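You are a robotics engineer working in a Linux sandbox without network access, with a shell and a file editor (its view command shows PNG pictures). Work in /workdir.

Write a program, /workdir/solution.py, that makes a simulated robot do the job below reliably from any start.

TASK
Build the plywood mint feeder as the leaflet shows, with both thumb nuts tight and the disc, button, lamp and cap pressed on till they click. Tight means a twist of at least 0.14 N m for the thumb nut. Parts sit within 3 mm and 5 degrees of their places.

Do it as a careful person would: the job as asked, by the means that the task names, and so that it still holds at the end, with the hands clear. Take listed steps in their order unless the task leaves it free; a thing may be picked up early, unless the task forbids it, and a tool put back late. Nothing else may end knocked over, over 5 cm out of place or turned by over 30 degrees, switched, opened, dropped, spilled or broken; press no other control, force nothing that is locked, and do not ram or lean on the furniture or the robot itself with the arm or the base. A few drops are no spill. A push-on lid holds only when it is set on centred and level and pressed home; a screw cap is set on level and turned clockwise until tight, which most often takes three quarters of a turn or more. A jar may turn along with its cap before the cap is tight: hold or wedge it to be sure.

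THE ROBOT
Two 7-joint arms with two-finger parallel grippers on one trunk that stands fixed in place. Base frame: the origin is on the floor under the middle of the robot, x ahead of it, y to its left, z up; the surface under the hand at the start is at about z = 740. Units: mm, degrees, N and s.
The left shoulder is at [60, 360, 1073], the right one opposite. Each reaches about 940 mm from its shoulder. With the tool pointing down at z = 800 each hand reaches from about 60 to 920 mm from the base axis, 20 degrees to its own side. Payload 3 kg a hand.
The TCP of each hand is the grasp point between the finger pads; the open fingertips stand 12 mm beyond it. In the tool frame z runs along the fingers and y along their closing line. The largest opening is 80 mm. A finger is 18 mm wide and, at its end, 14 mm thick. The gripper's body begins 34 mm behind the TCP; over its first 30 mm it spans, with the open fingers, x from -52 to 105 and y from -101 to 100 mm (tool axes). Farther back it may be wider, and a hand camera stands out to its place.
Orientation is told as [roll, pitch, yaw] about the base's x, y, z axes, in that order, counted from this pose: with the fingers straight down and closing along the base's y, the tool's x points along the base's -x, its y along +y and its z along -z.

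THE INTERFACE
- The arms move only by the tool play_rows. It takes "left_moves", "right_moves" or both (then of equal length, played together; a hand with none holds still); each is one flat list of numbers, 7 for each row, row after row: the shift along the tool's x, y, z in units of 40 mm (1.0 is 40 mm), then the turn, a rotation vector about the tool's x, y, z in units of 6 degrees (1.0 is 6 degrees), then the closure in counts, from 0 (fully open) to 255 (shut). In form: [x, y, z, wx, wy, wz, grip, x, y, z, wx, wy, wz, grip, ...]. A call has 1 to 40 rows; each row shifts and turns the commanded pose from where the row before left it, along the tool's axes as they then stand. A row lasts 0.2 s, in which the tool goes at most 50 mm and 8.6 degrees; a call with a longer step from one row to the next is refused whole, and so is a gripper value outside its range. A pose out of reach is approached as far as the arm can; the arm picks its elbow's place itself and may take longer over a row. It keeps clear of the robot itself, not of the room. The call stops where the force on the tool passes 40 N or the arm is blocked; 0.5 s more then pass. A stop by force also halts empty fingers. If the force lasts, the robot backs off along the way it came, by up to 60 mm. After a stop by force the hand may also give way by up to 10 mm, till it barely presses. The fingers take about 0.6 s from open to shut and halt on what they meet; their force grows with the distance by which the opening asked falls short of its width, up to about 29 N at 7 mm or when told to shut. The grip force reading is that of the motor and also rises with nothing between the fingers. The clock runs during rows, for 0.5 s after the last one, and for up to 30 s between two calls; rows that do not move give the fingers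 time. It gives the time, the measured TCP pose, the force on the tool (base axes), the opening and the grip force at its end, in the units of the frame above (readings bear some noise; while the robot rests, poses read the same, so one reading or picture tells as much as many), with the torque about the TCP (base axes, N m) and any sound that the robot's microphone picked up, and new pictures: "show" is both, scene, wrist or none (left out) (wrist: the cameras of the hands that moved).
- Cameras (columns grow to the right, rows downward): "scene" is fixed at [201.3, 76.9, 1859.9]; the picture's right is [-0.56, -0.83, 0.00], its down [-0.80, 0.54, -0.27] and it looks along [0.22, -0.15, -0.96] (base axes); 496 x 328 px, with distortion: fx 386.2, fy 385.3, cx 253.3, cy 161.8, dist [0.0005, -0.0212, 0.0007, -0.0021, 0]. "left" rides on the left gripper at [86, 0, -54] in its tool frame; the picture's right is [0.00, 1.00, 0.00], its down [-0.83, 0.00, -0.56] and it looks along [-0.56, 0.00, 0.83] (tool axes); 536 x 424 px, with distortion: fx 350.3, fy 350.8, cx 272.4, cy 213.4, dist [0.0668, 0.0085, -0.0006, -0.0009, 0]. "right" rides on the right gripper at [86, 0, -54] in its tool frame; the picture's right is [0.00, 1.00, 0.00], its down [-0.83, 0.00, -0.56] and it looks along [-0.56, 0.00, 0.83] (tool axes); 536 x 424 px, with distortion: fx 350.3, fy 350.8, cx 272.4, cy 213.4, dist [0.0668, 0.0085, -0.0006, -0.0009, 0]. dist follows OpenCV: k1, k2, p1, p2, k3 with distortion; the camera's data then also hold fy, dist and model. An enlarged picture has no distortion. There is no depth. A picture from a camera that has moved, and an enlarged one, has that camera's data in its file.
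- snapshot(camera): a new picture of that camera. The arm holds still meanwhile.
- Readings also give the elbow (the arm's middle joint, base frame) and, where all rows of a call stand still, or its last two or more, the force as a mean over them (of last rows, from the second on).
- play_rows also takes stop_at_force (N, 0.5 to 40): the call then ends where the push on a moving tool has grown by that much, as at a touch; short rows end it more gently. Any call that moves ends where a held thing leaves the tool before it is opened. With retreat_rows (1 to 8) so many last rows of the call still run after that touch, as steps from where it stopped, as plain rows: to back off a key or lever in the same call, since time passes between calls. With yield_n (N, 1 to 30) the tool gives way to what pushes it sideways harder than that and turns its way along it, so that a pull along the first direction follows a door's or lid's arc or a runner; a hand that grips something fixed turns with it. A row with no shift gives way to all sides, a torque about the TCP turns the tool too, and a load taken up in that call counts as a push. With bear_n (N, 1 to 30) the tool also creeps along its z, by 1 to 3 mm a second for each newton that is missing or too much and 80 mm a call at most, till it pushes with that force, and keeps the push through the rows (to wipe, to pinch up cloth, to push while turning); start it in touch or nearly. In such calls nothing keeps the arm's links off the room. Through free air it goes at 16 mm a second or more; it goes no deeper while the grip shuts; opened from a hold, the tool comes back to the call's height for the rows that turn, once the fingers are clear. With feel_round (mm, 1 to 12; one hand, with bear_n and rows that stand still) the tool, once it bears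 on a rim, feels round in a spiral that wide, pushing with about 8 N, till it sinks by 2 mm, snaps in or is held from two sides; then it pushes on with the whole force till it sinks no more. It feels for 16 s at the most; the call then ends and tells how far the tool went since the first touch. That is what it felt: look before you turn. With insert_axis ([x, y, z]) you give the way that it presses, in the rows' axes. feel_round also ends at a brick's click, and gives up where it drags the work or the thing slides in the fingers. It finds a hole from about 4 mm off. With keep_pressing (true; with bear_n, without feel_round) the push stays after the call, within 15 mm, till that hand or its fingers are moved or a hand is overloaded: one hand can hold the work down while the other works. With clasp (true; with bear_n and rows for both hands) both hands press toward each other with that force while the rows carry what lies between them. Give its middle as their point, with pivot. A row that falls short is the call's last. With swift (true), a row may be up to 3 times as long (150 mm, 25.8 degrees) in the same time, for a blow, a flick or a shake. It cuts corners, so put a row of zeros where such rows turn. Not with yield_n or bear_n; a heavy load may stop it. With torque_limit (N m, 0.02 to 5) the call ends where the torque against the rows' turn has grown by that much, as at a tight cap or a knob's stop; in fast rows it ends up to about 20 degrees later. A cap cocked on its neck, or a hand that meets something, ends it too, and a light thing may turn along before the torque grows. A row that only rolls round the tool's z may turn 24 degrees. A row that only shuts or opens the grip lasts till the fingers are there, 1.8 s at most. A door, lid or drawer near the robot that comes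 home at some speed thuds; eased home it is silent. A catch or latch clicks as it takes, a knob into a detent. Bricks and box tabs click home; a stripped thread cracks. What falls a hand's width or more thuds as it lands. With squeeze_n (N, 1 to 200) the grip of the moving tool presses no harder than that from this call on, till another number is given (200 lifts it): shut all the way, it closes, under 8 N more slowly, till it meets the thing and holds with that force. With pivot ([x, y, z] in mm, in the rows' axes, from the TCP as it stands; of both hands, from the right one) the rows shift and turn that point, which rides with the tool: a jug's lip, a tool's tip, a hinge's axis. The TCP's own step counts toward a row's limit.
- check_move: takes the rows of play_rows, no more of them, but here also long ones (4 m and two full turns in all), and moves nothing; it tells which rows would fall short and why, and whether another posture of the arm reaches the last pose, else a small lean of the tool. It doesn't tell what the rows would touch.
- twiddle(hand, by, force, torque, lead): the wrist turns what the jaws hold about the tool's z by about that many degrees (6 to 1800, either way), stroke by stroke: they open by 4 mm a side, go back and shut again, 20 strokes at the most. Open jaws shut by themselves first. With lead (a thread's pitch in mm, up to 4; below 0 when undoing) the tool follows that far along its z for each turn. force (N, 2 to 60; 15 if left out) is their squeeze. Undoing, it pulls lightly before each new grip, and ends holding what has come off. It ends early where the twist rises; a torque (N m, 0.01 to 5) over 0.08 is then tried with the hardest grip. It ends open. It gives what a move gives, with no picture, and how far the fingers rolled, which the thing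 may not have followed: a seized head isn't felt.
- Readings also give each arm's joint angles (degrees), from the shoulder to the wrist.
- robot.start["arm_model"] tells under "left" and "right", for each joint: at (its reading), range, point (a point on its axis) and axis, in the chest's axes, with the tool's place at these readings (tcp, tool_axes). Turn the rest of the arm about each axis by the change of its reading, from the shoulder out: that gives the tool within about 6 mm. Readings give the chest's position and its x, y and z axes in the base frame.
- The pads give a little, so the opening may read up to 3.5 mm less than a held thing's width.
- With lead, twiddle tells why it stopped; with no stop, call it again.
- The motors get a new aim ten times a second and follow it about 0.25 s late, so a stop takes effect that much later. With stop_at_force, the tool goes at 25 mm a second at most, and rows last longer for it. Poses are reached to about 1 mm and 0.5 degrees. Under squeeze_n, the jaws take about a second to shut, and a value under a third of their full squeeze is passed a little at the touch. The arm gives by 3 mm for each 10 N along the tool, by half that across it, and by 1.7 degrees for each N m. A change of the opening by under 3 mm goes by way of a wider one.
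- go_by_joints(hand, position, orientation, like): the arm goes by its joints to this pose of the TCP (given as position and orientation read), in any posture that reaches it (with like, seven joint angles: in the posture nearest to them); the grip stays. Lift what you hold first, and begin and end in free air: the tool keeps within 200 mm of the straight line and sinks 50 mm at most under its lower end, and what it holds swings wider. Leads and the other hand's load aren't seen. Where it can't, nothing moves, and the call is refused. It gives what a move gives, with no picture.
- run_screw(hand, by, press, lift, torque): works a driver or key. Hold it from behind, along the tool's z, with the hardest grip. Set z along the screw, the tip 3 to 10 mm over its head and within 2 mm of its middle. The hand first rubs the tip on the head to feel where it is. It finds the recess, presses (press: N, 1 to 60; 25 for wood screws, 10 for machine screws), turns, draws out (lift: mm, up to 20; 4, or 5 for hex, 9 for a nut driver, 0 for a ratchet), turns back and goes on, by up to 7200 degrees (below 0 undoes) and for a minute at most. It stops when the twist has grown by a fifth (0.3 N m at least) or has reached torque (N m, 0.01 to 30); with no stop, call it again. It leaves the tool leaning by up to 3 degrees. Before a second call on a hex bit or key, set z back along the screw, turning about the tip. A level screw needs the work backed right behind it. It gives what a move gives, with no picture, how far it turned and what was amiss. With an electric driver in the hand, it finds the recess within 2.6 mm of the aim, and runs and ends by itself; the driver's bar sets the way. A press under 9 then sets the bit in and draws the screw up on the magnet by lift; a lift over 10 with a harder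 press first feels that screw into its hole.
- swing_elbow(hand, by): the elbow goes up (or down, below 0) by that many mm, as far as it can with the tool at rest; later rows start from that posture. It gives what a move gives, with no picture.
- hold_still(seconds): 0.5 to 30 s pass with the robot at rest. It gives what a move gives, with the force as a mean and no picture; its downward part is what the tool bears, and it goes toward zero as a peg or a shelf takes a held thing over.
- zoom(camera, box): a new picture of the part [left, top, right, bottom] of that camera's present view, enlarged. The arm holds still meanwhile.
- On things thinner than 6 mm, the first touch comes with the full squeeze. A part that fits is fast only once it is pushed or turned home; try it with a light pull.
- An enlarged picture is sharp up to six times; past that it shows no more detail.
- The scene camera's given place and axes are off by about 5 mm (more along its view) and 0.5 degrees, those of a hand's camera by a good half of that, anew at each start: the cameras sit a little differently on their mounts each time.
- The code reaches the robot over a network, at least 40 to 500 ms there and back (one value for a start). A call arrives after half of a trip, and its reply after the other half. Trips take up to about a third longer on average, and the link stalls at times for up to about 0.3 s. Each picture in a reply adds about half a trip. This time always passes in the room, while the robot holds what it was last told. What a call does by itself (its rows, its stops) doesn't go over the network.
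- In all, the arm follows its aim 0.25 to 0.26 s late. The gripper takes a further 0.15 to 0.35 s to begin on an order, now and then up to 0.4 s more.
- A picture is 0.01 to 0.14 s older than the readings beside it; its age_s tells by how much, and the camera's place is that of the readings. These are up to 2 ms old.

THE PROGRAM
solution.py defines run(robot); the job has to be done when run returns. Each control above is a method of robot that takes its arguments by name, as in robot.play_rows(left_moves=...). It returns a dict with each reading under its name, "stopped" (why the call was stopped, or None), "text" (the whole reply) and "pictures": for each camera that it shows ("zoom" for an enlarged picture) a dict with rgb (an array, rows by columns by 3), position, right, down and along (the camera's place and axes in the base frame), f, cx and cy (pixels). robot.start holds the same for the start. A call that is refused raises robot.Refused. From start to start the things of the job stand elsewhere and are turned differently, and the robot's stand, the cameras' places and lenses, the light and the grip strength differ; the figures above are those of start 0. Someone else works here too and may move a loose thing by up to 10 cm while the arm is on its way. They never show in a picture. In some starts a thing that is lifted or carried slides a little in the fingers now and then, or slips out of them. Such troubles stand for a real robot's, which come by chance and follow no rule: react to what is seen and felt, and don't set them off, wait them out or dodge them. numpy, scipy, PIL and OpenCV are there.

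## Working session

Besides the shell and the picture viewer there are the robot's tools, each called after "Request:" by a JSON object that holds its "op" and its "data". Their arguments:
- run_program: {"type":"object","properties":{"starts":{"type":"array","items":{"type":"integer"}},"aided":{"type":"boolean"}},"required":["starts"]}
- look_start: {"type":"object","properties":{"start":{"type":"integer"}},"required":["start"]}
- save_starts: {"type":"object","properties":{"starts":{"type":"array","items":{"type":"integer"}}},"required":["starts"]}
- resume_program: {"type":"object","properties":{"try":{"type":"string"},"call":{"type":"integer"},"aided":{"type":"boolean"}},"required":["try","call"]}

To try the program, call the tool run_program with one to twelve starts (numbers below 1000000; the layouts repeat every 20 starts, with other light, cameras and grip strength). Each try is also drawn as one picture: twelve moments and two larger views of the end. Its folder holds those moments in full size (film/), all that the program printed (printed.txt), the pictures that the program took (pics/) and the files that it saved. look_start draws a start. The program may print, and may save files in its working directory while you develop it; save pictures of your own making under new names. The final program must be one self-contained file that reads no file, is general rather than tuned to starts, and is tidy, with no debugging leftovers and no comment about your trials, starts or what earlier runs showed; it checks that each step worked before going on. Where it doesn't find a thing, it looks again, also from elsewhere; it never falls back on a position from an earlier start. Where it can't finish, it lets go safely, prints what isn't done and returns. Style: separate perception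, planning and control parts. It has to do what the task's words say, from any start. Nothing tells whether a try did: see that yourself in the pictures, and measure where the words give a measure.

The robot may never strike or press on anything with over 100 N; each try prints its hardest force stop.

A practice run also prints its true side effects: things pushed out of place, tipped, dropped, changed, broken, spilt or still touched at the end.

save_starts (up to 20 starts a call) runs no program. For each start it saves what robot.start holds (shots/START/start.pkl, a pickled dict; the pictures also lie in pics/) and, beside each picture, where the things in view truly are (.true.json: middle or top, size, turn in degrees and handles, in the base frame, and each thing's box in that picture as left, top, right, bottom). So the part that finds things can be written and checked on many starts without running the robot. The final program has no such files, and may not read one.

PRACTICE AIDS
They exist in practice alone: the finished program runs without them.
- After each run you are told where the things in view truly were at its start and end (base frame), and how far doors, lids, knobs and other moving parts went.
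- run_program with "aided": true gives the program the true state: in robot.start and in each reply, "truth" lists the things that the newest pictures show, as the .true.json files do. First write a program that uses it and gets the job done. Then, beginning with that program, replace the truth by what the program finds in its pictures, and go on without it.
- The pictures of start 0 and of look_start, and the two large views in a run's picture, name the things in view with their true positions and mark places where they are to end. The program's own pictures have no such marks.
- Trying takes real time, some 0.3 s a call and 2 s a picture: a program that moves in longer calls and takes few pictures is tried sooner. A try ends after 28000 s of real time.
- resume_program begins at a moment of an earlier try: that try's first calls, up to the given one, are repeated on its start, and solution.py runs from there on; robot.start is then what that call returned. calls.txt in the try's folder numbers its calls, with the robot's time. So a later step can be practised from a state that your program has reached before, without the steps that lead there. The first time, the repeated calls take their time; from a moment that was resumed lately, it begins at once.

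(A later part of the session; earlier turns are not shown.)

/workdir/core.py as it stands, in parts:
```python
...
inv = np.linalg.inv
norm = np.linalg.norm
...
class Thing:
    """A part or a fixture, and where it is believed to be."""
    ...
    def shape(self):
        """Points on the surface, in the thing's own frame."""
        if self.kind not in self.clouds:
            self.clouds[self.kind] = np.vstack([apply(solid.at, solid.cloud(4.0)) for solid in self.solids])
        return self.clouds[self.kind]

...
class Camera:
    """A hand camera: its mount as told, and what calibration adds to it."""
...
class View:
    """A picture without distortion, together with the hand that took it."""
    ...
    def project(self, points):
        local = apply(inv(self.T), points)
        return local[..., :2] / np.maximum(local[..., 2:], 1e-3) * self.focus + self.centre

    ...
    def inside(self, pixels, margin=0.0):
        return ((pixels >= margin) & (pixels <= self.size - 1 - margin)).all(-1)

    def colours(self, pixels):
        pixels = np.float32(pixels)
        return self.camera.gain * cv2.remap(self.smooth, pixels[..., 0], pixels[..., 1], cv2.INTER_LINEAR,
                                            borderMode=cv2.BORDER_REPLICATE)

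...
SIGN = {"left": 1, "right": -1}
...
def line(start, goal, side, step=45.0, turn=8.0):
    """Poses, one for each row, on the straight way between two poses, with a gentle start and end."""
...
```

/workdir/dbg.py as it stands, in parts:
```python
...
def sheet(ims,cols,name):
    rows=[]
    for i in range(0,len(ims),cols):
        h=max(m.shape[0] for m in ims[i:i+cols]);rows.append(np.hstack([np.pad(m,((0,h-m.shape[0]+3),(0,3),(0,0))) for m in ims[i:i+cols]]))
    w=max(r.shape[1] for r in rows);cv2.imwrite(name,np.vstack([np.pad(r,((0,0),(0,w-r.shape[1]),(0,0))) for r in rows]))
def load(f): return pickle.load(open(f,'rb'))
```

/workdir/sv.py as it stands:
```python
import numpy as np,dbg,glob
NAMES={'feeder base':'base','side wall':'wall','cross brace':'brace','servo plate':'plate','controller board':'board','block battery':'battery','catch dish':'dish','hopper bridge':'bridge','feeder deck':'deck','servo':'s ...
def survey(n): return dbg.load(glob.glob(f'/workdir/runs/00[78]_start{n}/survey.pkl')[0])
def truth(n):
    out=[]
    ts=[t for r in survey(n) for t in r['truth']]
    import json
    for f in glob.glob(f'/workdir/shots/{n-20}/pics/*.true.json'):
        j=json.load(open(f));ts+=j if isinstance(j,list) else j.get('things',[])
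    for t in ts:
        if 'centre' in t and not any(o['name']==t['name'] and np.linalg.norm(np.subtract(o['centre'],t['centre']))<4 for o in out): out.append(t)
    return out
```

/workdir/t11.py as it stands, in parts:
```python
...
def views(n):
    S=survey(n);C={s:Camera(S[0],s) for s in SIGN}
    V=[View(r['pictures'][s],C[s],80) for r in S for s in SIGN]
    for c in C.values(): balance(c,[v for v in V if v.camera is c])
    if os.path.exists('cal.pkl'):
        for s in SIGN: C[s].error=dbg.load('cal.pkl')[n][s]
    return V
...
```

View /workdir/v/a.png

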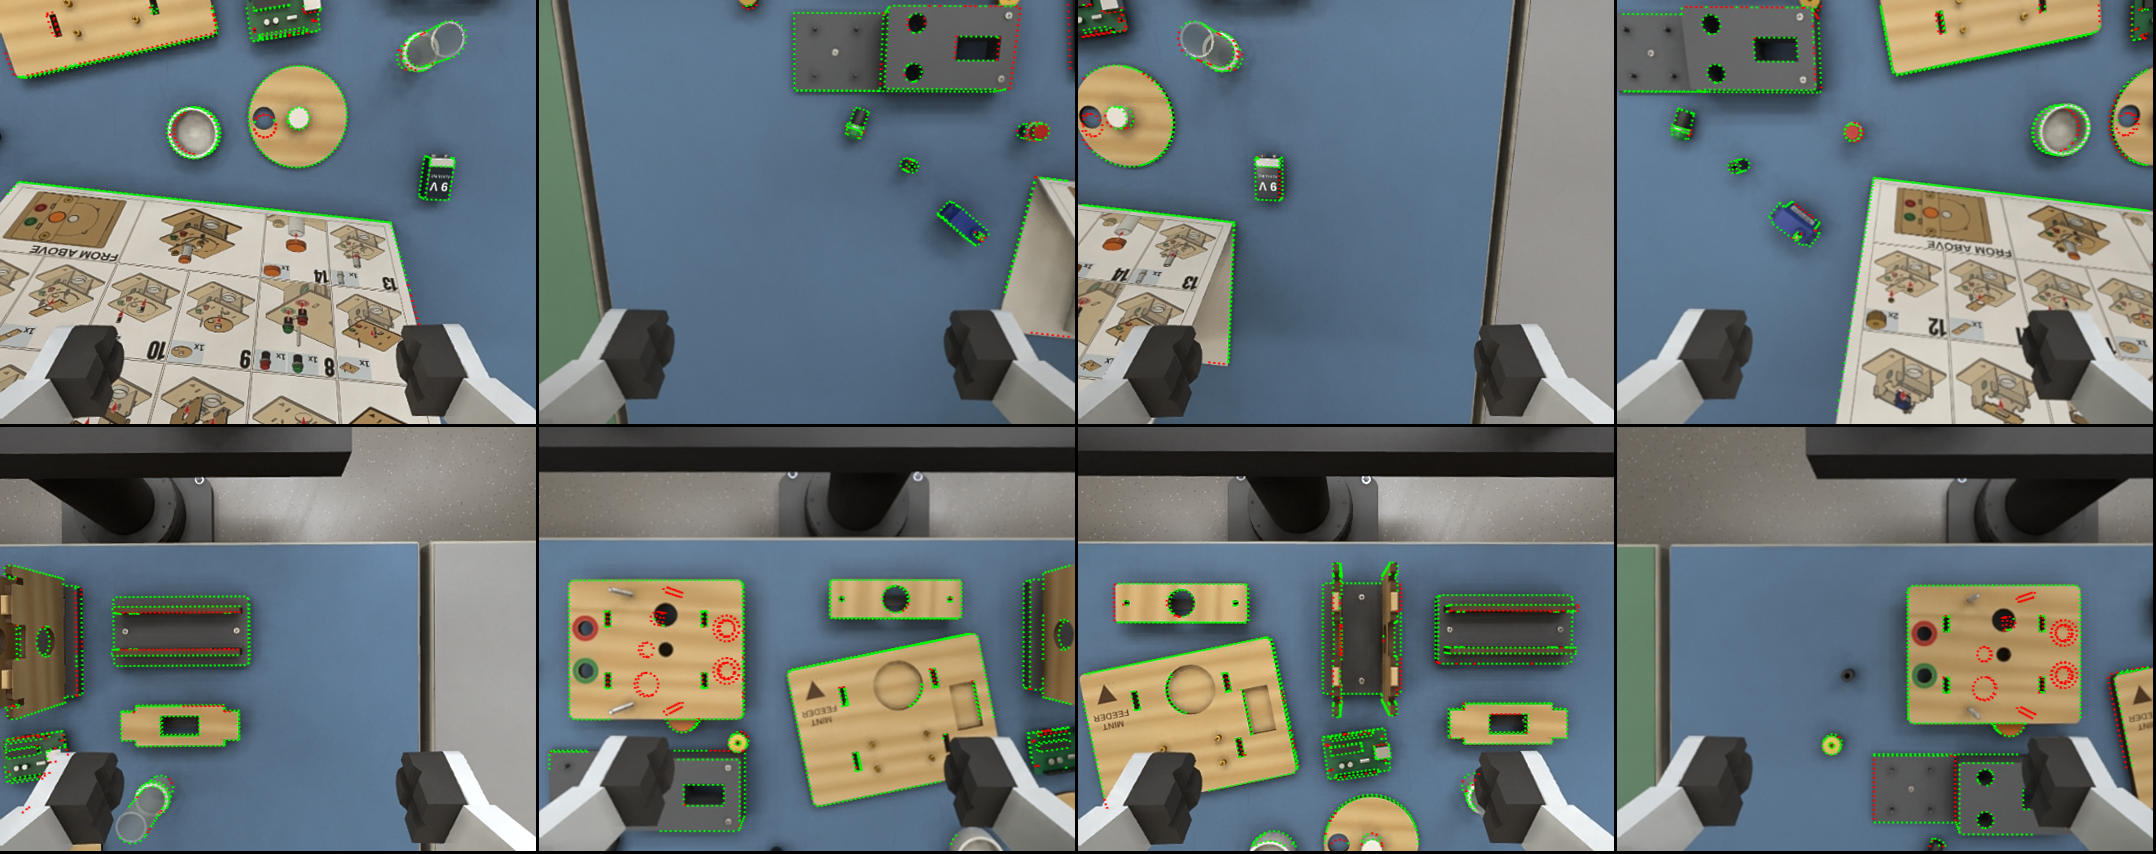

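```bash
cd /workdir && ls runs/017_start0 | head -30; cut -c1-330 runs/017_start0/printed.txt | head -70
```

```text
calls.txt
ck_cap.pkl
ck_cap_h.pkl
ck_nut.pkl
ck_nut2.pkl
ck_nut2_h.pkl
ck_nut_h.pkl
ck_tube.pkl
ck_tube_h.pkl
film
film.png
o01_nut_see.pkl
o01_nut_see.png
o02_nut_hand.pkl
o02_nut_hand.png
o03_nut_ref.pkl
o03_nut_ref.png
o04_nut_done.pkl
o04_nut_done.png
o05_nut2_see.pkl
o05_nut2_see.png
o06_nut2_hand.pkl
o06_nut2_hand.png
o07_nut2_ref.pkl
o07_nut2_ref.png
o08_nut2_done.pkl
o08_nut2_done.png
o09_tube_see.pkl
o09_tube_see.png
o10_tube_hand.pkl
== nut right [ 0.   0.  17.5] gap 31.6
nut seen [-0.19  0.46  0.   -0.    0.    0.  ] q0.90
  shut w 18.6 F [-0.4  0.8 -0.2] M [ 0.01 -0.01 -0.02] gf 29.2 off [ 0.07 -0.   -0.23 -0.3   0.2   0.  ]
  lifted w 18.6 F [-1.   0.   0.5] M [-0.02  0.01  0.  ]
  in hand [ 0.24 -0.2  -0.06 -0.1   0.11  0.  ] q0.95
  deck [ 0.16  0.48  0.08  0.   -0.   -0.19] q0.90
CK nut_h 444
   settled False 4 above 11.17 side [0.   0.01] rot [-0.1   0.01 -0.35] F [ 0.   0.2 -0.9] M [-0.03 -0.01  0.  ] w 18.6
   down above 4.87 side [ 0.72 -0.03] rot [-0.2   0.11 -0.35] F [0.8 0.4 0.4] M [ 0.01  0.   -0.03] w 18.6
allow [170.0, -190.0] j7 -43.5 yaw 41.3
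   stroke 0 t=747 j7 93 above 4.47 side [-0.34 -0.15] rot [ 0.15  0.07 -0.  ] F [-1.  -1.6  2.2] M [-0.02  0.06  0.01] w 18.6
   stroke 1 t=754 j7 93 above 3.67 side [-0.84 -0.55] rot [ 0.05  0.17 -0.  ] F [ 0.8 -0.2 -0.2] M [-0.01  0.1  -0.02] w 18.6
   stroke 2 t=761 j7 93 above 2.57 side [0.24 0.12] rot [ 0.15 -0.23  0.  ] F [-0.6 -0.4  2.3] M [-0.01  0.04  0.  ] w 18.6
   stroke 3 t=768 j7 93 above 1.87 side [-0.89 -0.33] rot [ 0.05  0.27 -0.  ] F [-0.7  0.8  0.2] M [ 0.03  0.   -0.02] w 18.6
   stroke 4 t=775 j7 93 above 1.87 side [-0.21 -0.49] rot [-0.05  0.17  0.  ] F [ 0.6 -0.4 -0.2] M [-0.05  0.12  0.03] w 18.6
   stroke 5 t=783 j7 93 above 0.87 side [0.34 0.09] rot [ 0.25  0.07 -0.  ] F [-1.1 -0.5  0.2] M [-0.01  0.04  0.02] w 18.6
   stroke 6 t=790 j7 93 above 1.37 side [-0.12 -0.11] rot [ 0.15 -0.13  0.  ] F [-0.6  0.4  2.7] M [ 0.    0.01 -0.04] w 18.6
   stroke 7 t=797 j7 92 above -0.43 side [-1.16 -0.18] rot [ 0.25  0.17 -0.  ] F [-0.5 -0.6  0.4] M [-0.05 -0.01  0.01] w 18.6
   stroke 8 t=805 j7 93 above 0.17 side [ 0.32 -0.42] rot [ 0.25 -0.13  0.  ] F [-0.7 -0.3  2.1] M [ 0.04  0.05 -0.01] w 18.6
   STOP stopped in row 6 (right hand): the torque grew by the amount asked; the commanded pose is now the measured one
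   stroke 9 t=811 j7 -52 above -1.23 side [0.49 0.55] rot [-0.02 -0.3  -0.  ] F [0.3 0.8 0.3] M [-0.07  0.02 -0.04] w 18.6
stopped in row 6 (right hand): the torque grew by the amount asked; the commanded pose is now the measured one
[-0.05, -0.04, -0.04, -0.02]
   STOP stopped in row 3 (right hand): the torque grew by the amount asked; the commanded pose is now the measured one
slow 1.1999999999999957 stopped in row 3 (right hand): the torque grew by the amount asked; the commanded pose is now the measured one [-0.06, -0.1, -0.03, -0.05]
   STOP stopped in row 3 (right hand): the torque grew by the amount asked; the commanded pose is now the measured one
slow 1.0 stopped in row 3 (right hand): the torque grew by the amount asked; the commanded pose is now the measured one [0.01, 0.01, 0.01, -0.02]
   STOP stopped in row 2 (right hand): the torque grew by the amount asked; the commanded pose is now the measured one
slow 0.6000000000000014 stopped in row 2 (right hand): the torque grew by the amount asked; the commanded pose is now the measured one [0.02, -0.03, -0.02, -0.04]
  placed nut [ 0.04 -0.33  1.12 -0.23 -0.13  0.  ] q0.82
CK nut 493
== nut2 right [ 0.   0.  17.5] gap 31.6
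nut2 seen [ 0.09 -0.58  0.   -0.    0.    0.  ] q0.92
  shut w 19.0 F [ 0.   0.4 -0.5] M [-0.04  0.    0.04] gf 28.8 off [-0.15 -0.02 -0.74 -0.    0.1   0.2 ]
  lifted w 19.0 F [ 0.2  0.4 -0.2] M [ 0.03 -0.01 -0.01]
  in hand [-0.13 -0.2   0.56  0.12  0.65  0.  ] q0.97
  deck [-0.18 -0.39  0.12  0.   -0.    0.13] q0.86
CK nut2_h 506
   settled False 4 above 11.17 side [-0.17  0.27] rot [ 0.21  0.16 -0.12] F [-0.4 -0.8 -1.2] M [ 0.01 -0.01  0.01] w 19.0
   down above 8.77 side [-0.79  0.21] rot [-0.39  0.16 -0.12] F [-0.1  0.4  0. ] M [-0.01  0.02 -0.02] w 19.0
   [513 twiddle] fingers rolled: 970.0 | strokes: 6 {'fingers rolled': 970.0, 'strokes': 6}
   twiddled above 7.07 side [ 0.95 -0.11] rot [ 0.21 -0.75 70.57] F [-0.2  0.  -0.6] M [ 0.   -0.01 -0.04] w 30.6
   [514 twiddle] fingers rolled: 720.0 | strokes: 5 {'fingers rolled': 720.0, 'strokes': 5}
   twiddled above 5.87 side [ 1.04 -1.25] rot [ 0.76 -0.23 70.67] F [ 0.  -0.6 -0.5] M [-0.01  0.02  0.04] w 29.7
   [515 twiddle] fingers rolled: 668.0 | strokes: 9 | stopped: the twist at the wrist rose to the torque asked for {'fingers rolled': 668.0, 'strokes': 9}
   STOP the twist at the wrist rose to the torque asked for
   twiddled above 5.37 side [4.34 1.85] rot [ 1.01  0.06 -0.12] F [-0.9  0.7 -0.7] M [0.01 0.01 0.  ] w 30.3
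  placed nut2 [-0.99 -0.04  1.27  0.12  0.01 -0.  ] q0.88
CK nut2 520
== tube right [ 0.  0. 71.] gap 39.9
tube seen [-0.16 -0.12 -0.   -0.   -0.    0.  ] q0.97
  shut w 27.0 F [-0.1 -0.3 -0.8] M [-0.02 -0.01  0.03] gf 28.6 off [-0.21  0.72  0.51 -0.1  -0.3   0.1 ]
  lifted w 27.0 F [ 0.6 -0.8 -0.6] M [ 0.01  0.01 -0.03]
  in hand [ 0.85 -0.23 -0.05 -0.06 -0.17  0.  ] q0.84
  deck [-0.15 -0.48  0.13  0.   -0.    0.55] q0.97
CK tube_h 534
   settled True 0 above 27.17 side [-0.12 -0.12] rot [0.04 0.04 0.13] F [ 0.1 -0.3 -0.6] M [ 0.01 -0.01  0.02] w 27.0
   down above -1.53 side [ 0.08 -1.12] rot [ 0.04 -0.06  0.13] F [0.3 0.5 1.4] M [ 0.03 -0.05 -0.03] w 27.0
  placed tube [-0.22 -0.92 -1.32 -0.02  0.18  0.  ] q0.96
CK tube 541
== cap right [ 0.  0. 13.] gap 45.9
cap seen [ 0.24 -0.56 -0.    0.    0.   -0.  ] q0.99
  shut w 33.1 F [-0.5  0.2 -0.4] M [ 0.   -0.03  0.02] gf 28.9 off [-0.31  0.4   0.    0.   -0.   -0.  ]
  lifted w 33.1 F [ 0.9 -0.1  0.4] M [ 0.    0.   -0.02]
  in hand [ 0.61 -0.23 -0.57 -0.48 -1.54 -0.  ] q0.98
  deck [-0.04  0.28 -0.31  0.   -0.    0.02] q0.97
CK cap_h 554
   settled False 4 above 13.12 side [0.49 0.11] rot [-0.08  0.35 -0.27] F [ 0.3  0.1 -0.6] M [0.01 0.04 0.  ] w 33.1
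   down above 1.62 side [-0.46  0.15] rot [-0.09 -0.24  0.24] F [-0.9  0.1  1.6] M [ 0.   -0.02  0.  ] w 33.1
   [561 play_rows] heard: snap {'heard': 'snap'}
```

```bash
cd /workdir && cut -c1-260 runs/016_start0/printed.txt | grep -v '^CK' | sed -n '1,400p' | grep -E '==|seen|in hand|placed|down|base |deck |twid|rolled' | cut -c1-150 | head -150; cat t12.py
```

```text
cap seen [ 0.07 -0.03 -0.    0.    0.    0.  ] q1.00
== dish left [ 0.   0.  21.5] gap 63.8
dish seen [ 0.    0.09 -0.   -0.   -0.    0.  ] q0.90
  in hand [ 0.05 -0.31  0.69  0.03  0.43  0.  ] q0.84
  base [-0.48 -0.08 -0.18  0.   -0.    0.05] q0.89
   down above -0.09 side [-0.67 -0.14] rot [0.04 0.03 0.07] F [-0.4 -0.9  1.1] M [-0.01  0.02  0.01] w 51.1
  placed dish [ 0.35 -0.85 -0.1   0.03 -0.26  0.  ] q0.75
== battery left [ 0.   1.5 20. ] gap 38
battery seen [ 0.54 -0.57 -0.    0.    0.   -0.08] q0.63
  in hand [-1.04 -0.29  1.63 -0.28 -0.22 -0.07] q0.71
  base [ 0.84  0.01 -0.07 -0.    0.    0.02] q0.84
   down above -0.46 side [0.18 0.21] rot [-0.28  0.38 -0.09] F [0.4 0.2 0.4] M [ 0.    0.   -0.03] w 25.8
  placed battery [-1.33 -1.86 -0.77 -1.13  0.17  0.28] q0.78
== board left [-1.  0. 10.] gap 80
board seen [-0.76  0.21 -0.    0.   -0.    0.06] q0.66
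  in hand [-0.71 -0.34  0.22  0.65  0.2   0.09] q0.62
  base [-0.74  0.24 -0.06 -0.   -0.   -0.05] q0.66
   down above 5.06 side [ 0.12 -0.45] rot [0.15 0.3  0.34] F [-0.1  0.3  0.1] M [0.   0.   0.02] w 69.0
  placed board [ 0.17  0.44 -0.12  0.14 -0.15 -0.26] q0.84
== wall2 left [ 0.  0. 66.] gap 18
wall2 seen [ 0.29  0.17  0.   -0.   -0.    0.05] q0.68
  in hand [-0.51 -0.29  0.9  -0.13  0.01 -0.15] q0.98
  base [ 0.74  0.32 -0.15  0.   -0.   -0.14] q0.97
   down above 0.18 side [ 0.3  -0.08] rot [-0.23  0.01  0.15] F [ 0.8 -0.5  0.1] M [ 0.02 -0.04  0.  ] w 5.8
  placed wall2 [-0.2  -0.46  0.68 -0.18 -0.05 -0.16] q0.94
== wall left [ 0.  0. 66.] gap 18
wall seen [ 0.22  0.32  0.   -0.   -0.    0.09] q0.96
  in hand [-0.25 -0.3   0.3  -0.25  0.05 -0.2 ] q0.97
  base [-0.26 -0.32 -0.01  0.   -0.    0.08] q0.92
   down above -0.06 side [-0.51  0.15] rot [ 0.35  0.06 -0.12] F [-0.1  0.6  0.5] M [-0.01  0.05 -0.01] w 5.4
  placed wall [ 0.5   0.09  0.98 -0.11 -0.07 -0.05] q0.93
== brace2 left [ 0.  0. 28.] gap 18
brace2 seen [-2.74 -0.42  0.    0.    0.    0.17] q0.90
  in hand [-2.43 -0.4   0.12 -0.04 -1.12 -0.04] q0.93
  base [-0.57 -0.04  0.36 -0.   -0.   -0.  ] q0.86
   down above 0.76 side [-0.61 -0.02] rot [-0.04 -0.31  0.34] F [0.2 0.2 0.1] M [-0.05  0.04  0.02] w 5.6
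  placed brace2 [ 0.67 -0.21  0.04  0.11  0.13 -0.56] q0.96
== brace right [ 0.  0. 28.] gap 18
brace seen [ 2.06  0.21  0.    0.   -0.   -0.1 ] q0.60
  in hand [-2.03 -0.11 -0.45  0.04 -0.24 -0.22] q0.92
  base [ 0.72  0.4  -0.    0.   -0.   -0.1 ] q0.91
   down above 0.25 side [-0.74 -0.07] rot [ 0.03 -0.15  0.06] F [ 0.3 -0.5  0.3] M [ 0.02 -0.01  0.01] w 5.0
  placed brace [-1.19 -0.13  0.12  0.05 -0.2  -0.18] q0.97
== plate left [ 0.  0. 10.] gap 54.2
plate seen [-0.53 -0.39 -0.    0.    0.    0.1 ] q0.89
  in hand [-0.27 -0.38  0.6   0.1  -0.07  0.35] q0.95
  base [-1.   -0.51 -0.07 -0.   -0.   -0.09] q0.67
   down above 0.45 side [-0.34  0.33] rot [ 0.   -0.17 -0.06] F [ 0.4 -0.3 -0.1] M [0.   0.03 0.02] w 41.4
  placed plate [ 0.69 -0.32  0.1   0.13 -0.08 -0.17] q0.90
== servo right [ 0.  0. 43.] gap 31.6
servo seen [ 0.13 -0.26 -0.    0.    0.   -0.28] q0.84
  in hand [-0.02 -0.22  0.15 -0.08 -1.23  0.46] q0.83
  base [ 1.03  0.35 -0.04  0.    0.    0.13] q0.63
   down above 0.85 side [0.39 0.48] rot [ 0.12 -0.23  0.19] F [-0.6 -0.8  1. ] M [0.03 0.01 0.02] w 19.2
  placed servo [ 0.69  0.24  0.91  0.18 -0.78 -0.07] q0.92
== deck right [26. 57. 33.] gap 16.7
deck seen [-0.23  0.24 -0.    0.   -0.    0.08] q0.89
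  in hand [ 0.87 -0.24 -0.2   0.29 -0.25  0.96] q0.94
  base [-0.1   0.34  0.    0.    0.    0.09] q1.00
   down above 0.21 side [-0.41 -0.12] rot [ 0.09 -0.05 -0.34] F [-0.1 -0.4 -0.3] M [-0.06 -0.07  0.  ] w 4.2
  placed deck [-0.66  0.58  0.65  0.06 -0.06 -0.12] q0.95
== button right [ 0.   0.  36.5] gap 28.2
button seen [ 0.07 -0.03 -0.   -0.    0.    0.  ] q0.69
  in hand [ 0.87 -0.14  0.17  0.44 -2.75  0.  ] q0.80
  deck [-0.56  0.32  0.64  0.    0.   -0.07] q0.91
   down above 0.27 side [-0.65  0.55] rot [ 0.13 -0.15  0.16] F [-0.6 -0.5  0.3] M [ 0.02 -0.06  0.02] w 15.0
  placed button [-0.41  0.08  0.3   0.82  1.03 -0.  ] q0.87
== lamp left [ 0.   0.  34.5] gap 28.2
lamp seen [-0.86 -0.13  0.    0.   -0.    0.  ] q0.62
  in hand [ 1.81 -0.21 -0.3   1.1  -3.65  0.  ] q0.82
  deck [-0.11 -0.61 -0.28  0.   -0.    0.12] q0.94
   down above 0.37 side [-1.21  0.02] rot [ 0.2  -0.15  0.11] F [-0.3 -1.1  0.7] M [-0.01  0.07  0.  ] w 15.0
  placed lamp [-0.85 -0.92  1.69 -0.04  0.65 -0.  ] q0.82
== disc left [ 0.  0. 19.] gap 33.9
disc seen [-0.24 -0.29 -0.01 -0.    0.   -1.2 ] q0.87
  in hand [-0.59 -0.37  0.66 -0.12  0.04 -0.12] q0.91
  deck [ 0.26 -0.45 -0.11 -0.   -0.   -0.4 ] q0.98
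   down above 0.37 side [-0.22  0.3 ] rot [-0.22  0.15  0.15] F [1.1 0.1 0.4] M [0.   0.   0.02] w 21.2
  placed disc [ 0.52  0.29 -0.03 -0.    0.03 -0.18] q0.95
== spacer right [-0.67  0.39 20.9 ] gap 24.9
spacer seen [-0.18 -0.15 -0.   -0.   -0.   -0.  ] q0.97
  in hand [-0.3  -0.24  0.06  0.62  0.12 -0.  ] q0.79
  deck [ 0.09  0.53  0.33 -0.   -0.    0.04] q0.94
   down above 0.21 side [-0.36 -0.19] rot [-0.05  0.02  0.11] F [ 0.  -0.3  0.3] M [0.02 0.03 0.01] w 12.4
  placed spacer [ 1.11 -0.34 -0.18  0.27  0.5  -0.  ] q0.79
== spacer2 left [ 0.  0. 21.] gap 24.9
spacer2 seen [-0.12 -0.56 -0.    0.   -0.    0.  ] q0.72
  in hand [-0.96 -0.3  -0.24 -0.06  1.66  0.  ] q0.96
  deck [ 0.35 -0.21 -0.14  0.    0.    0.07] q0.88
   down above -0.55 side [ 0.42 -0.03] rot [ 0.03  0.06 -0.11] F [1.1 0.7 0.2] M [-0.01 -0.02  0.  ] w 11.9
  placed spacer2 [ 0.6  -0.86 -0.51 -0.01 -1.14 -0.  ] q0.63
== bridge left [  0.  -40.   12.5] gap 70
bridge seen [-0.62 -0.1  -0.   -0.    0.    0.14] q0.93
  in hand [-0.19  0.31  0.04  0.42 -0.13 -0.33] q0.96
  deck [-0.09 -0.26  0.09  0.   -0.    0.05] q0.93
   down above -0.48 side [-0.77  0.06] rot [-0.18  0.27 -0.09] F [-0.5 -0.3  0.1] M [-0.04  0.   -0.01] w 56.4
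  placed bridge [-0.42  0.5  -0.04 -0.09 -0.54 -0.03] q0.93
== nut right [ 0.   0.  17.5] gap 31.6
nut seen [-0.17  0.25  0.   -0.    0.    0.  ] q0.89
  in hand [ 0.71 -0.18  0.64 -0.02  0.18  0.  ] q0.94
  deck [ 0.5   0.61 -0.04 -0.   -0.   -0.05] q0.97
   down above 5.05 side [-0.03  0.2 ] rot [ 0.07  0.08 -0.11] F [-0.3  0.1  0.2] M [ 0.04  0.04 -0.02] w 18.7
   [452 twiddle] fingers rolled: 720.0 | strokes: 6 {'fingers rolled': 720.0, 'strokes': 6}
fingers rolled: 720.0
   twiddled above 4.45 side [-0.67  2.16] rot [-0.13 -0.72  0.59] F [ 0.5 -0.3 -0.6] M [ 0.01 -0.01  0.04] w 31.1
   [453 twiddle] fingers rolled: 720.0 | strokes: 6 {'fingers rolled': 720.0, 'strokes': 6}
fingers rolled: 720.0
   twiddled above 3.85 side [-0.33  1.  ] rot [ 0.18 -1.32  0.89] F [-0.3 -0.4 -0.5] M [-0.01  0.02 -0.02] w 30.9
   [454 twiddle] fingers rolled: 720.0 | strokes: 6 {'fingers rolled': 720.0, 'strokes': 6}
fingers rolled: 720.0
   twiddled above 3.75 side [-0.51  1.37] rot [-0.01 -1.62  1.09] F [ 0.  -0.6  0.1] M [-0.01  0.01  0.01] w 30.0
  placed nut [-0.64 -1.12  0.88 -0.03 -0.29  0.  ] q0.82
== nut2 right [ 0.   0.  17.5] gap 31.6
nut2 seen [-0.03 -0.62  0.   -0.    0.    0.  ] q0.90
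  in hand [-0.77 -0.15 -0.06  0.28  0.03  0.  ] q0.96
  deck [-0.97 -0.92  0.24  0.    0.   -0.12] q0.83
   down above 4.21 side [-0.42  0.78] rot [-0.32 -0.36  0.06] F [0.9 0.1 0.2] M [0.   0.03 0.  ] w 18.7
   [483 twiddle] fingers rolled: 720.0 | strokes: 5 {'fingers rolled': 720.0, 'strokes': 5}
fingers rolled: 720.0
   twiddled above 3.91 side [-0.27  1.89] rot [-0.12 -0.67  0.26] F [ 0.6  0.6 -0.7] M [0.04 0.   0.02] w 31.3
   [484 twiddle] fingers rolled: 720.0 | strokes: 5 {'fingers rolled': 720.0, 'strokes': 5}
fingers rolled: 720.0
   twiddled above 2.11 side [-0.02  1.35] rot [ 0.08 -1.17  0.26] F [0.1 0.2 0. ] M [0.01 0.02 0.  ] w 31.3
   [485 twiddle] fingers rolled: 720.0 | strokes: 5 {'fingers rolled': 720.0, 'strokes': 5}
fingers rolled: 720.0
   twiddled above 0.61 side [-0.94  0.88] rot [ 0.59 -1.36  0.77] F [ 0.3 -0.3  0.2] M [ 0.03  0.03 -0.01] w 31.3
  placed nut2 [-0.32  0.17  0.32 -0.45 -0.3   0.  ] q0.87
== tube right [ 0.  0. 71.] gap 39.9
tube seen [-0.3 -0.3 -0.  -0.  -0.  -0. ] q0.95
  in hand [-0.11 -0.21  0.37 -0.17 -0.54  0.  ] q0.87
  deck [ 0.45  0.1  -0.01  0.   -0.   -0.32] q0.98
   down above 24.09 side [ 0.59 -0.57] rot [-0.07  0.16 -0.26] F [ 0.4  0.5 -0.1] M [-0.04 -0.01 -0.01] w 27.2
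  placed tube [-1.38  0.62 -0.28 -0.75 -0.52  0.  ] q0.11
== cap right [ 0.  0. 13.] gap 45.9
cap seen [-0.47 -0.71 -0.    0.    0.    0.  ] q0.99
  in hand [ 0.18 -0.19  0.23  0.16 -1.62 -0.  ] q0.97
  deck [-0.35  0.62 -0.05  0.   -0.    0.04] q0.93
   down above 12.29 side [-0.15  0.49] rot [ 0.35 -0.33 -0.01] F [-0.4 -0.7  1.9] M [ 0.03 -0.01  0.  ] w 33.1
  placed cap [-0.27  0.24 -0.62 -0.09  0.05  0.  ] q0.05
from t11 import *
import collections,pickle
def world(n):
    W=[]
    for o in truth(n):
        k=NAMES.get(o['name'])
        if k is None or k=='leaflet' or o['tilt']>1: continue
        t=Thing(k,pose(yaw=o['yaw']));s=t.shape;c=(s.min(0)+s.max(0))/2;c[2]=0
        t.T=pose(*o['centre'][:2],o['foot_top_z'][0],o['yaw'])@pose(*-c);W.append(t)
    w=[t for t in W if t.kind=='wall'];b=[t for t in W if t.kind=='brace'];m=lambda L:np.mean([t.T[:2,3] for t in L],0)
    W+=[Thing('wall rack',pose(*m(w),740,-90)),Thing('brace rack',pose(*m(b),740,-90)),Thing('holder',pose(*(m(w)+[163,-415]),740,0))]
    if n==20: W+=[Thing(k,pose(*v)) for k,v in[('nut',(591.3,-467.7,740,0)),('cap',(638,-92,740,0)),('lamp',(281.6,-176,740,0)),('disc',(625.4,156.7,740,-115.7)),('leaflet',(694,-134,740,-2.9))]]
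    return W
def calib(V,W):
    big=[t for t in W if t.kind in('base','deck','plate','bridge')]
    for c in {v.camera for v in V}:
        for reach in(8,3):
            M=[]
            for v in V:
                if v.camera is not c: continue
                for t in big:
                    if not v.inside(v.project(t.T[:3,3])): continue
                    cp=Thing(t.kind,t.T)
                    if fit(cp,[v],[o for o in W if o is not t],(reach/2,reach/2,1,.01,.01,1))>.4: M.append((v,v.project(apply(cp.T,t.shape[::50])),t.cloud[::50]))
            def f(x):
                c.error=x;return np.concatenate([(v.project(P)-p).ravel() for v,p,P in M]+[x/[4,4,8,.4,.4,.4]])
            f(least_squares(f,c.error,loss='soft_l1').x)
if __name__=='__main__':
    D=collections.defaultdict(list)
    for n in(20,33,22,25,28,34,37):
        V=views(n);W=world(n);calib(V,W);d=collections.defaultdict(list);print(n,V[0].camera.error,V[1].camera.error,flush=True)
        for v in V:
            px=np.stack(np.meshgrid(np.arange(536),np.arange(424)),-1).reshape(-1,2)*1.
            _,m,col,o=v.render(px,W);lev=(col.sum(1)/ALBEDO[m].sum(1)>.95)|(UPRIGHT[m]==1);key=(o*100+m*2+lev).reshape(424,536).astype(np.float32);ok=(cv2.erode(key,np.ones((3,3)))==cv2.dilate(key,np.ones((3,3)))).ravel()&(o>=0)&(o<len(W))
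            im=(v.smooth*v.camera.gain).reshape(-1,3)
            for kk in np.unique(key.ravel()[ok]):
                s=ok&(key.ravel()==kk);kk=int(kk);d[list(COLOURS)[kk%100//2],W[kk//100].kind,kk%2].append(im[s])
        for k,a in d.items():
            a=np.vstack(a)
            if len(a)>12: D[k].append(np.median(a,0))
    pickle.dump(dict(D),open('colours.pkl','wb'))
    for k in sorted(D): a=np.array(D[k]);print(k,len(a),np.median(a,0).round(0),'min',a.min(0).round(0),'max',a.max(0).round(0))
```

```bash
cd /workdir && ls runs/016_start0/film runs/016_start0/pics | head -40; ls runs/016_start0/*.png | wc -l; python3 - <<'E'
from t11 import *
ims=[]
for n in range(20,40):
    T=truth(n);b=[o for o in T if NAMES.get(o['name'])=='board'];w=[o['centre'] for o in T if NAMES.get(o['name'])=='wall']
    print(n,[(np.round(o['centre']),o['yaw'],o['tilt']) for o in b],np.mean(w,0).round(1))
E
```

```text
runs/016_start0/film:
00_0s.png
01_40s.png
02_83s.png
03_126s.png
04_179s.png
05_247s.png
06_344s.png
07_479s.png
08_665s.png
09_810s.png
10_999s.png
11_1187s.png

runs/016_start0/pics:
000_left.json
000_left.png
000_right.json
000_right.png
000_scene.json
000_scene.png
004_zoom.json
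004_zoom.png
022_zoom.json
022_zoom.png
033_zoom.json
033_zoom.png
034_left.json
034_left.png
047_zoom.json
047_zoom.png
051_zoom.json
051_zoom.png
065_zoom.json
065_zoom.png
066_left.json
066_left.png
077_zoom.json
077_zoom.png
081_zoom.json
82
20 [(array([489., 150., 756.]), -101.0, 0)] [370. 150. 790.]
21 [(array([537., 205., 756.]), -92.0, 0)] [420. 200. 790.]
22 [(array([818., 275., 746.]), -138.0, 0)] [520. 150. 790.]
23 [(array([556., 119., 756.]), 89.0, 0)] [420. 100. 790.]
24 [(array([441., 147., 756.]), -93.0, 0)] [320. 150. 790.]
25 [(array([493., 251., 756.]), -90.0, 0)] [370. 250. 790.]
26 [(array([494., 145., 756.]), -82.0, 0)] [370. 150. 790.]
27 [(array([532., 316., 746.]), -180.0, 0)] [320. 200. 790.]
28 [(array([310.,  24., 746.]), -10.0, 0)] [370. 100. 790.]
29 [(array([536., 196., 756.]), -87.0, 0)] [420. 200. 790.]
30 [(array([645., 158., 756.]), -97.0, 0)] [520. 150. 790.]
31 [(array([440., 101., 756.]), -90.0, 0)] [320. 100. 790.]
32 [(array([435., 152., 756.]), -90.0, 0)] [320. 150. 790.]
33 [(array([536., 109., 756.]), -94.0, 0)] [420. 100. 790.]
34 [(array([640., 251., 756.]), -90.0, 0)] [520. 250. 790.]
35 [(array([490., 251., 756.]), -90.0, 0)] [370. 250. 790.]
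36 [(array([667., 229., 746.]), 122.0, 0)] [420. 100. 790.]
37 [(array([768., 476., 746.]), 117.0, 0)] [470. 300. 790.]
38 [(array([559., 314., 746.]), 133.0, 0)] [370. 150. 790.]
39 [(array([540., 201., 756.]), -90.0, 0)] [420. 200. 790.]
```

```bash
cd /workdir && python3 - <<'E'
from t11 import *
import glob
ims=[]
for n in (22,27,28,36,37,38,26,33):
    V=views(n);T=truth(n);w=np.mean([o['centre'] for o in T if NAMES.get(o['name'])=='wall'],0);p=np.r_[w[0]+120,w[1],750]
    v=min([v for v in V if v.inside(v.project(p),-5)],key=lambda v:norm(v.project(p)-v.centre))
    g=np.stack(np.meshgrid(np.arange(-50,50,.33),np.arange(-50,50,.33),indexing='ij'),-1)
    P=p+np.concatenate([g,0*g[...,:1]],-1)
    im=np.clip(v.colours(v.project(P))*2,0,255).astype(np.uint8)[:,:,::-1].copy()
    for k in range(0,304,30): cv2.line(im,(k+2,0),(k+2,6),(0,255,255));cv2.line(im,(0,k+2),(6,k+2),(0,255,255))
    ims.append(im)
dbg.sheet(ims,4,'v/a.png')
a=cv2.imread('runs/016_start0/film/10_999s.png');print(a.shape)
E
ls runs/016_start0/o*_see.png | head -30
```

```text
(400, 640, 3)
runs/016_start0/o01_cap_see.png
runs/016_start0/o02_dish_see.png
runs/016_start0/o06_battery_see.png
runs/016_start0/o10_board_see.png
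runs/016_start0/o14_wall2_see.png
runs/016_start0/o18_wall_see.png
runs/016_start0/o22_brace2_see.png
runs/016_start0/o26_brace_see.png
runs/016_start0/o30_plate_see.png
runs/016_start0/o34_servo_see.png
runs/016_start0/o38_deck_see.png
runs/016_start0/o42_button_see.png
runs/016_start0/o46_lamp_see.png
runs/016_start0/o50_disc_see.png
runs/016_start0/o54_spacer_see.png
runs/016_start0/o58_spacer2_see.png
runs/016_start0/o62_bridge_see.png
runs/016_start0/o66_nut_see.png
runs/016_start0/o70_nut2_see.png
runs/016_start0/o74_tube_see.png
runs/016_start0/o78_cap_see.png
```

View /workdir/v/a.png

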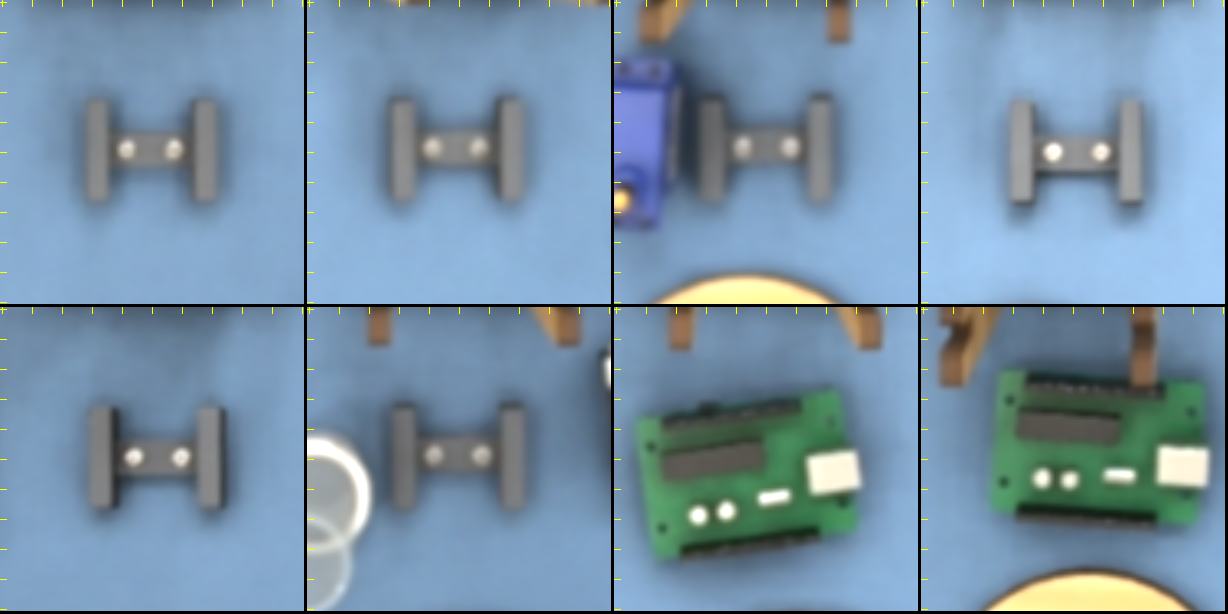

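View /workdir/runs/016_start0/film.png

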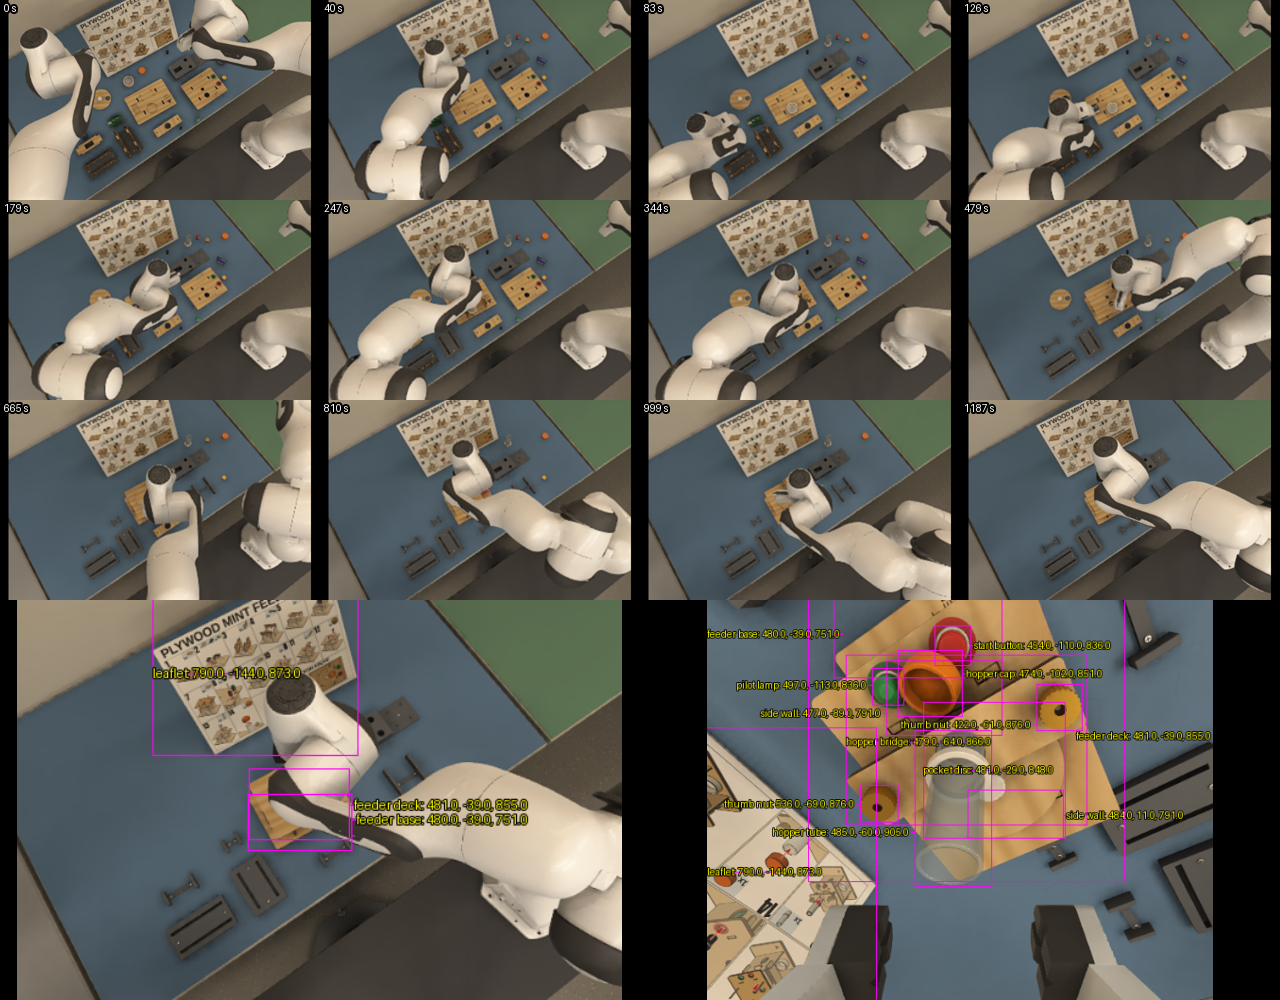

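```bash
cd /workdir && cat > t17.py <<'E'
from t11 import *
import glob,types
st=dbg.load('shots/0/start.pkl');C={s:Camera(st,s) for s in SIGN}
C['left'].error=np.array([-1.87,2.41,4.07,-0.03,0.13,-0.41]);C['right'].error=np.array([0.28,0.95,9.41,-0.19,0.07,-0.15])
def lv(f):
    d,W=dbg.load(f);v=View.__new__(View);v.camera=C[d['side']];v.width=d['width'];v.focus=d['focus'];v.centre=d['centre'];v.raw=np.float32(d['rgb']);v.size=np.array(v.raw.shape[1::-1]);v.smooth=cv2.GaussianBlur(v.raw,(0,0),.8);v.told=d['told'];v.tool=v.told@inv(v.camera.mount);return v,{k:Thing(k.strip('2'),T) for k,T in W.items()}
if __name__=='__main__':
  ims=[]
  for p,first in(((385.5,-290.2,762),40),((332.4,-40,756),64),((460,305,756),32)):
    p=np.array(p);c=[]
    for f in sorted(glob.glob('runs/016_start0/o*.pkl')+glob.glob('runs/017_start0/o*.pkl')):
        if int(f.split('/')[-1][1:3])<first and '016' in f: continue
        v,W=lv(f);u=v.project(p)
        if v.inside(u,-10): c.append((norm(u-v.centre),f,v))
    c.sort(key=lambda a:a[0])
    for _,f,v in c[:3]:
        g=np.stack(np.meshgrid(np.arange(-80,80,.4),np.arange(-80,80,.4),indexing='ij'),-1);P=p+np.concatenate([g,0*g[...,:1]],-1)
        im=np.clip(v.colours(v.project(P))*2*v.inside(v.project(P))[...,None],0,255).astype(np.uint8)[:,:,::-1].copy()
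        for k in range(0,400,25): cv2.line(im,(k,0),(k,6),(0,255,255));cv2.line(im,(0,k),(6,k),(0,255,255))
        ims.append(im);print(f)
  dbg.sheet(ims,3,'v/a.png')
E
python3 t17.py
```

```text
runs/016_start0/o64_bridge_ref.pkl
runs/016_start0/o48_lamp_ref.pkl
runs/016_start0/o52_disc_ref.pkl
runs/016_start0/o64_bridge_ref.pkl
runs/017_start0/o15_cap_ref.pkl
runs/016_start0/o80_cap_ref.pkl
runs/017_start0/o15_cap_ref.pkl
runs/016_start0/o80_cap_ref.pkl
runs/016_start0/o40_deck_ref.pkl
```

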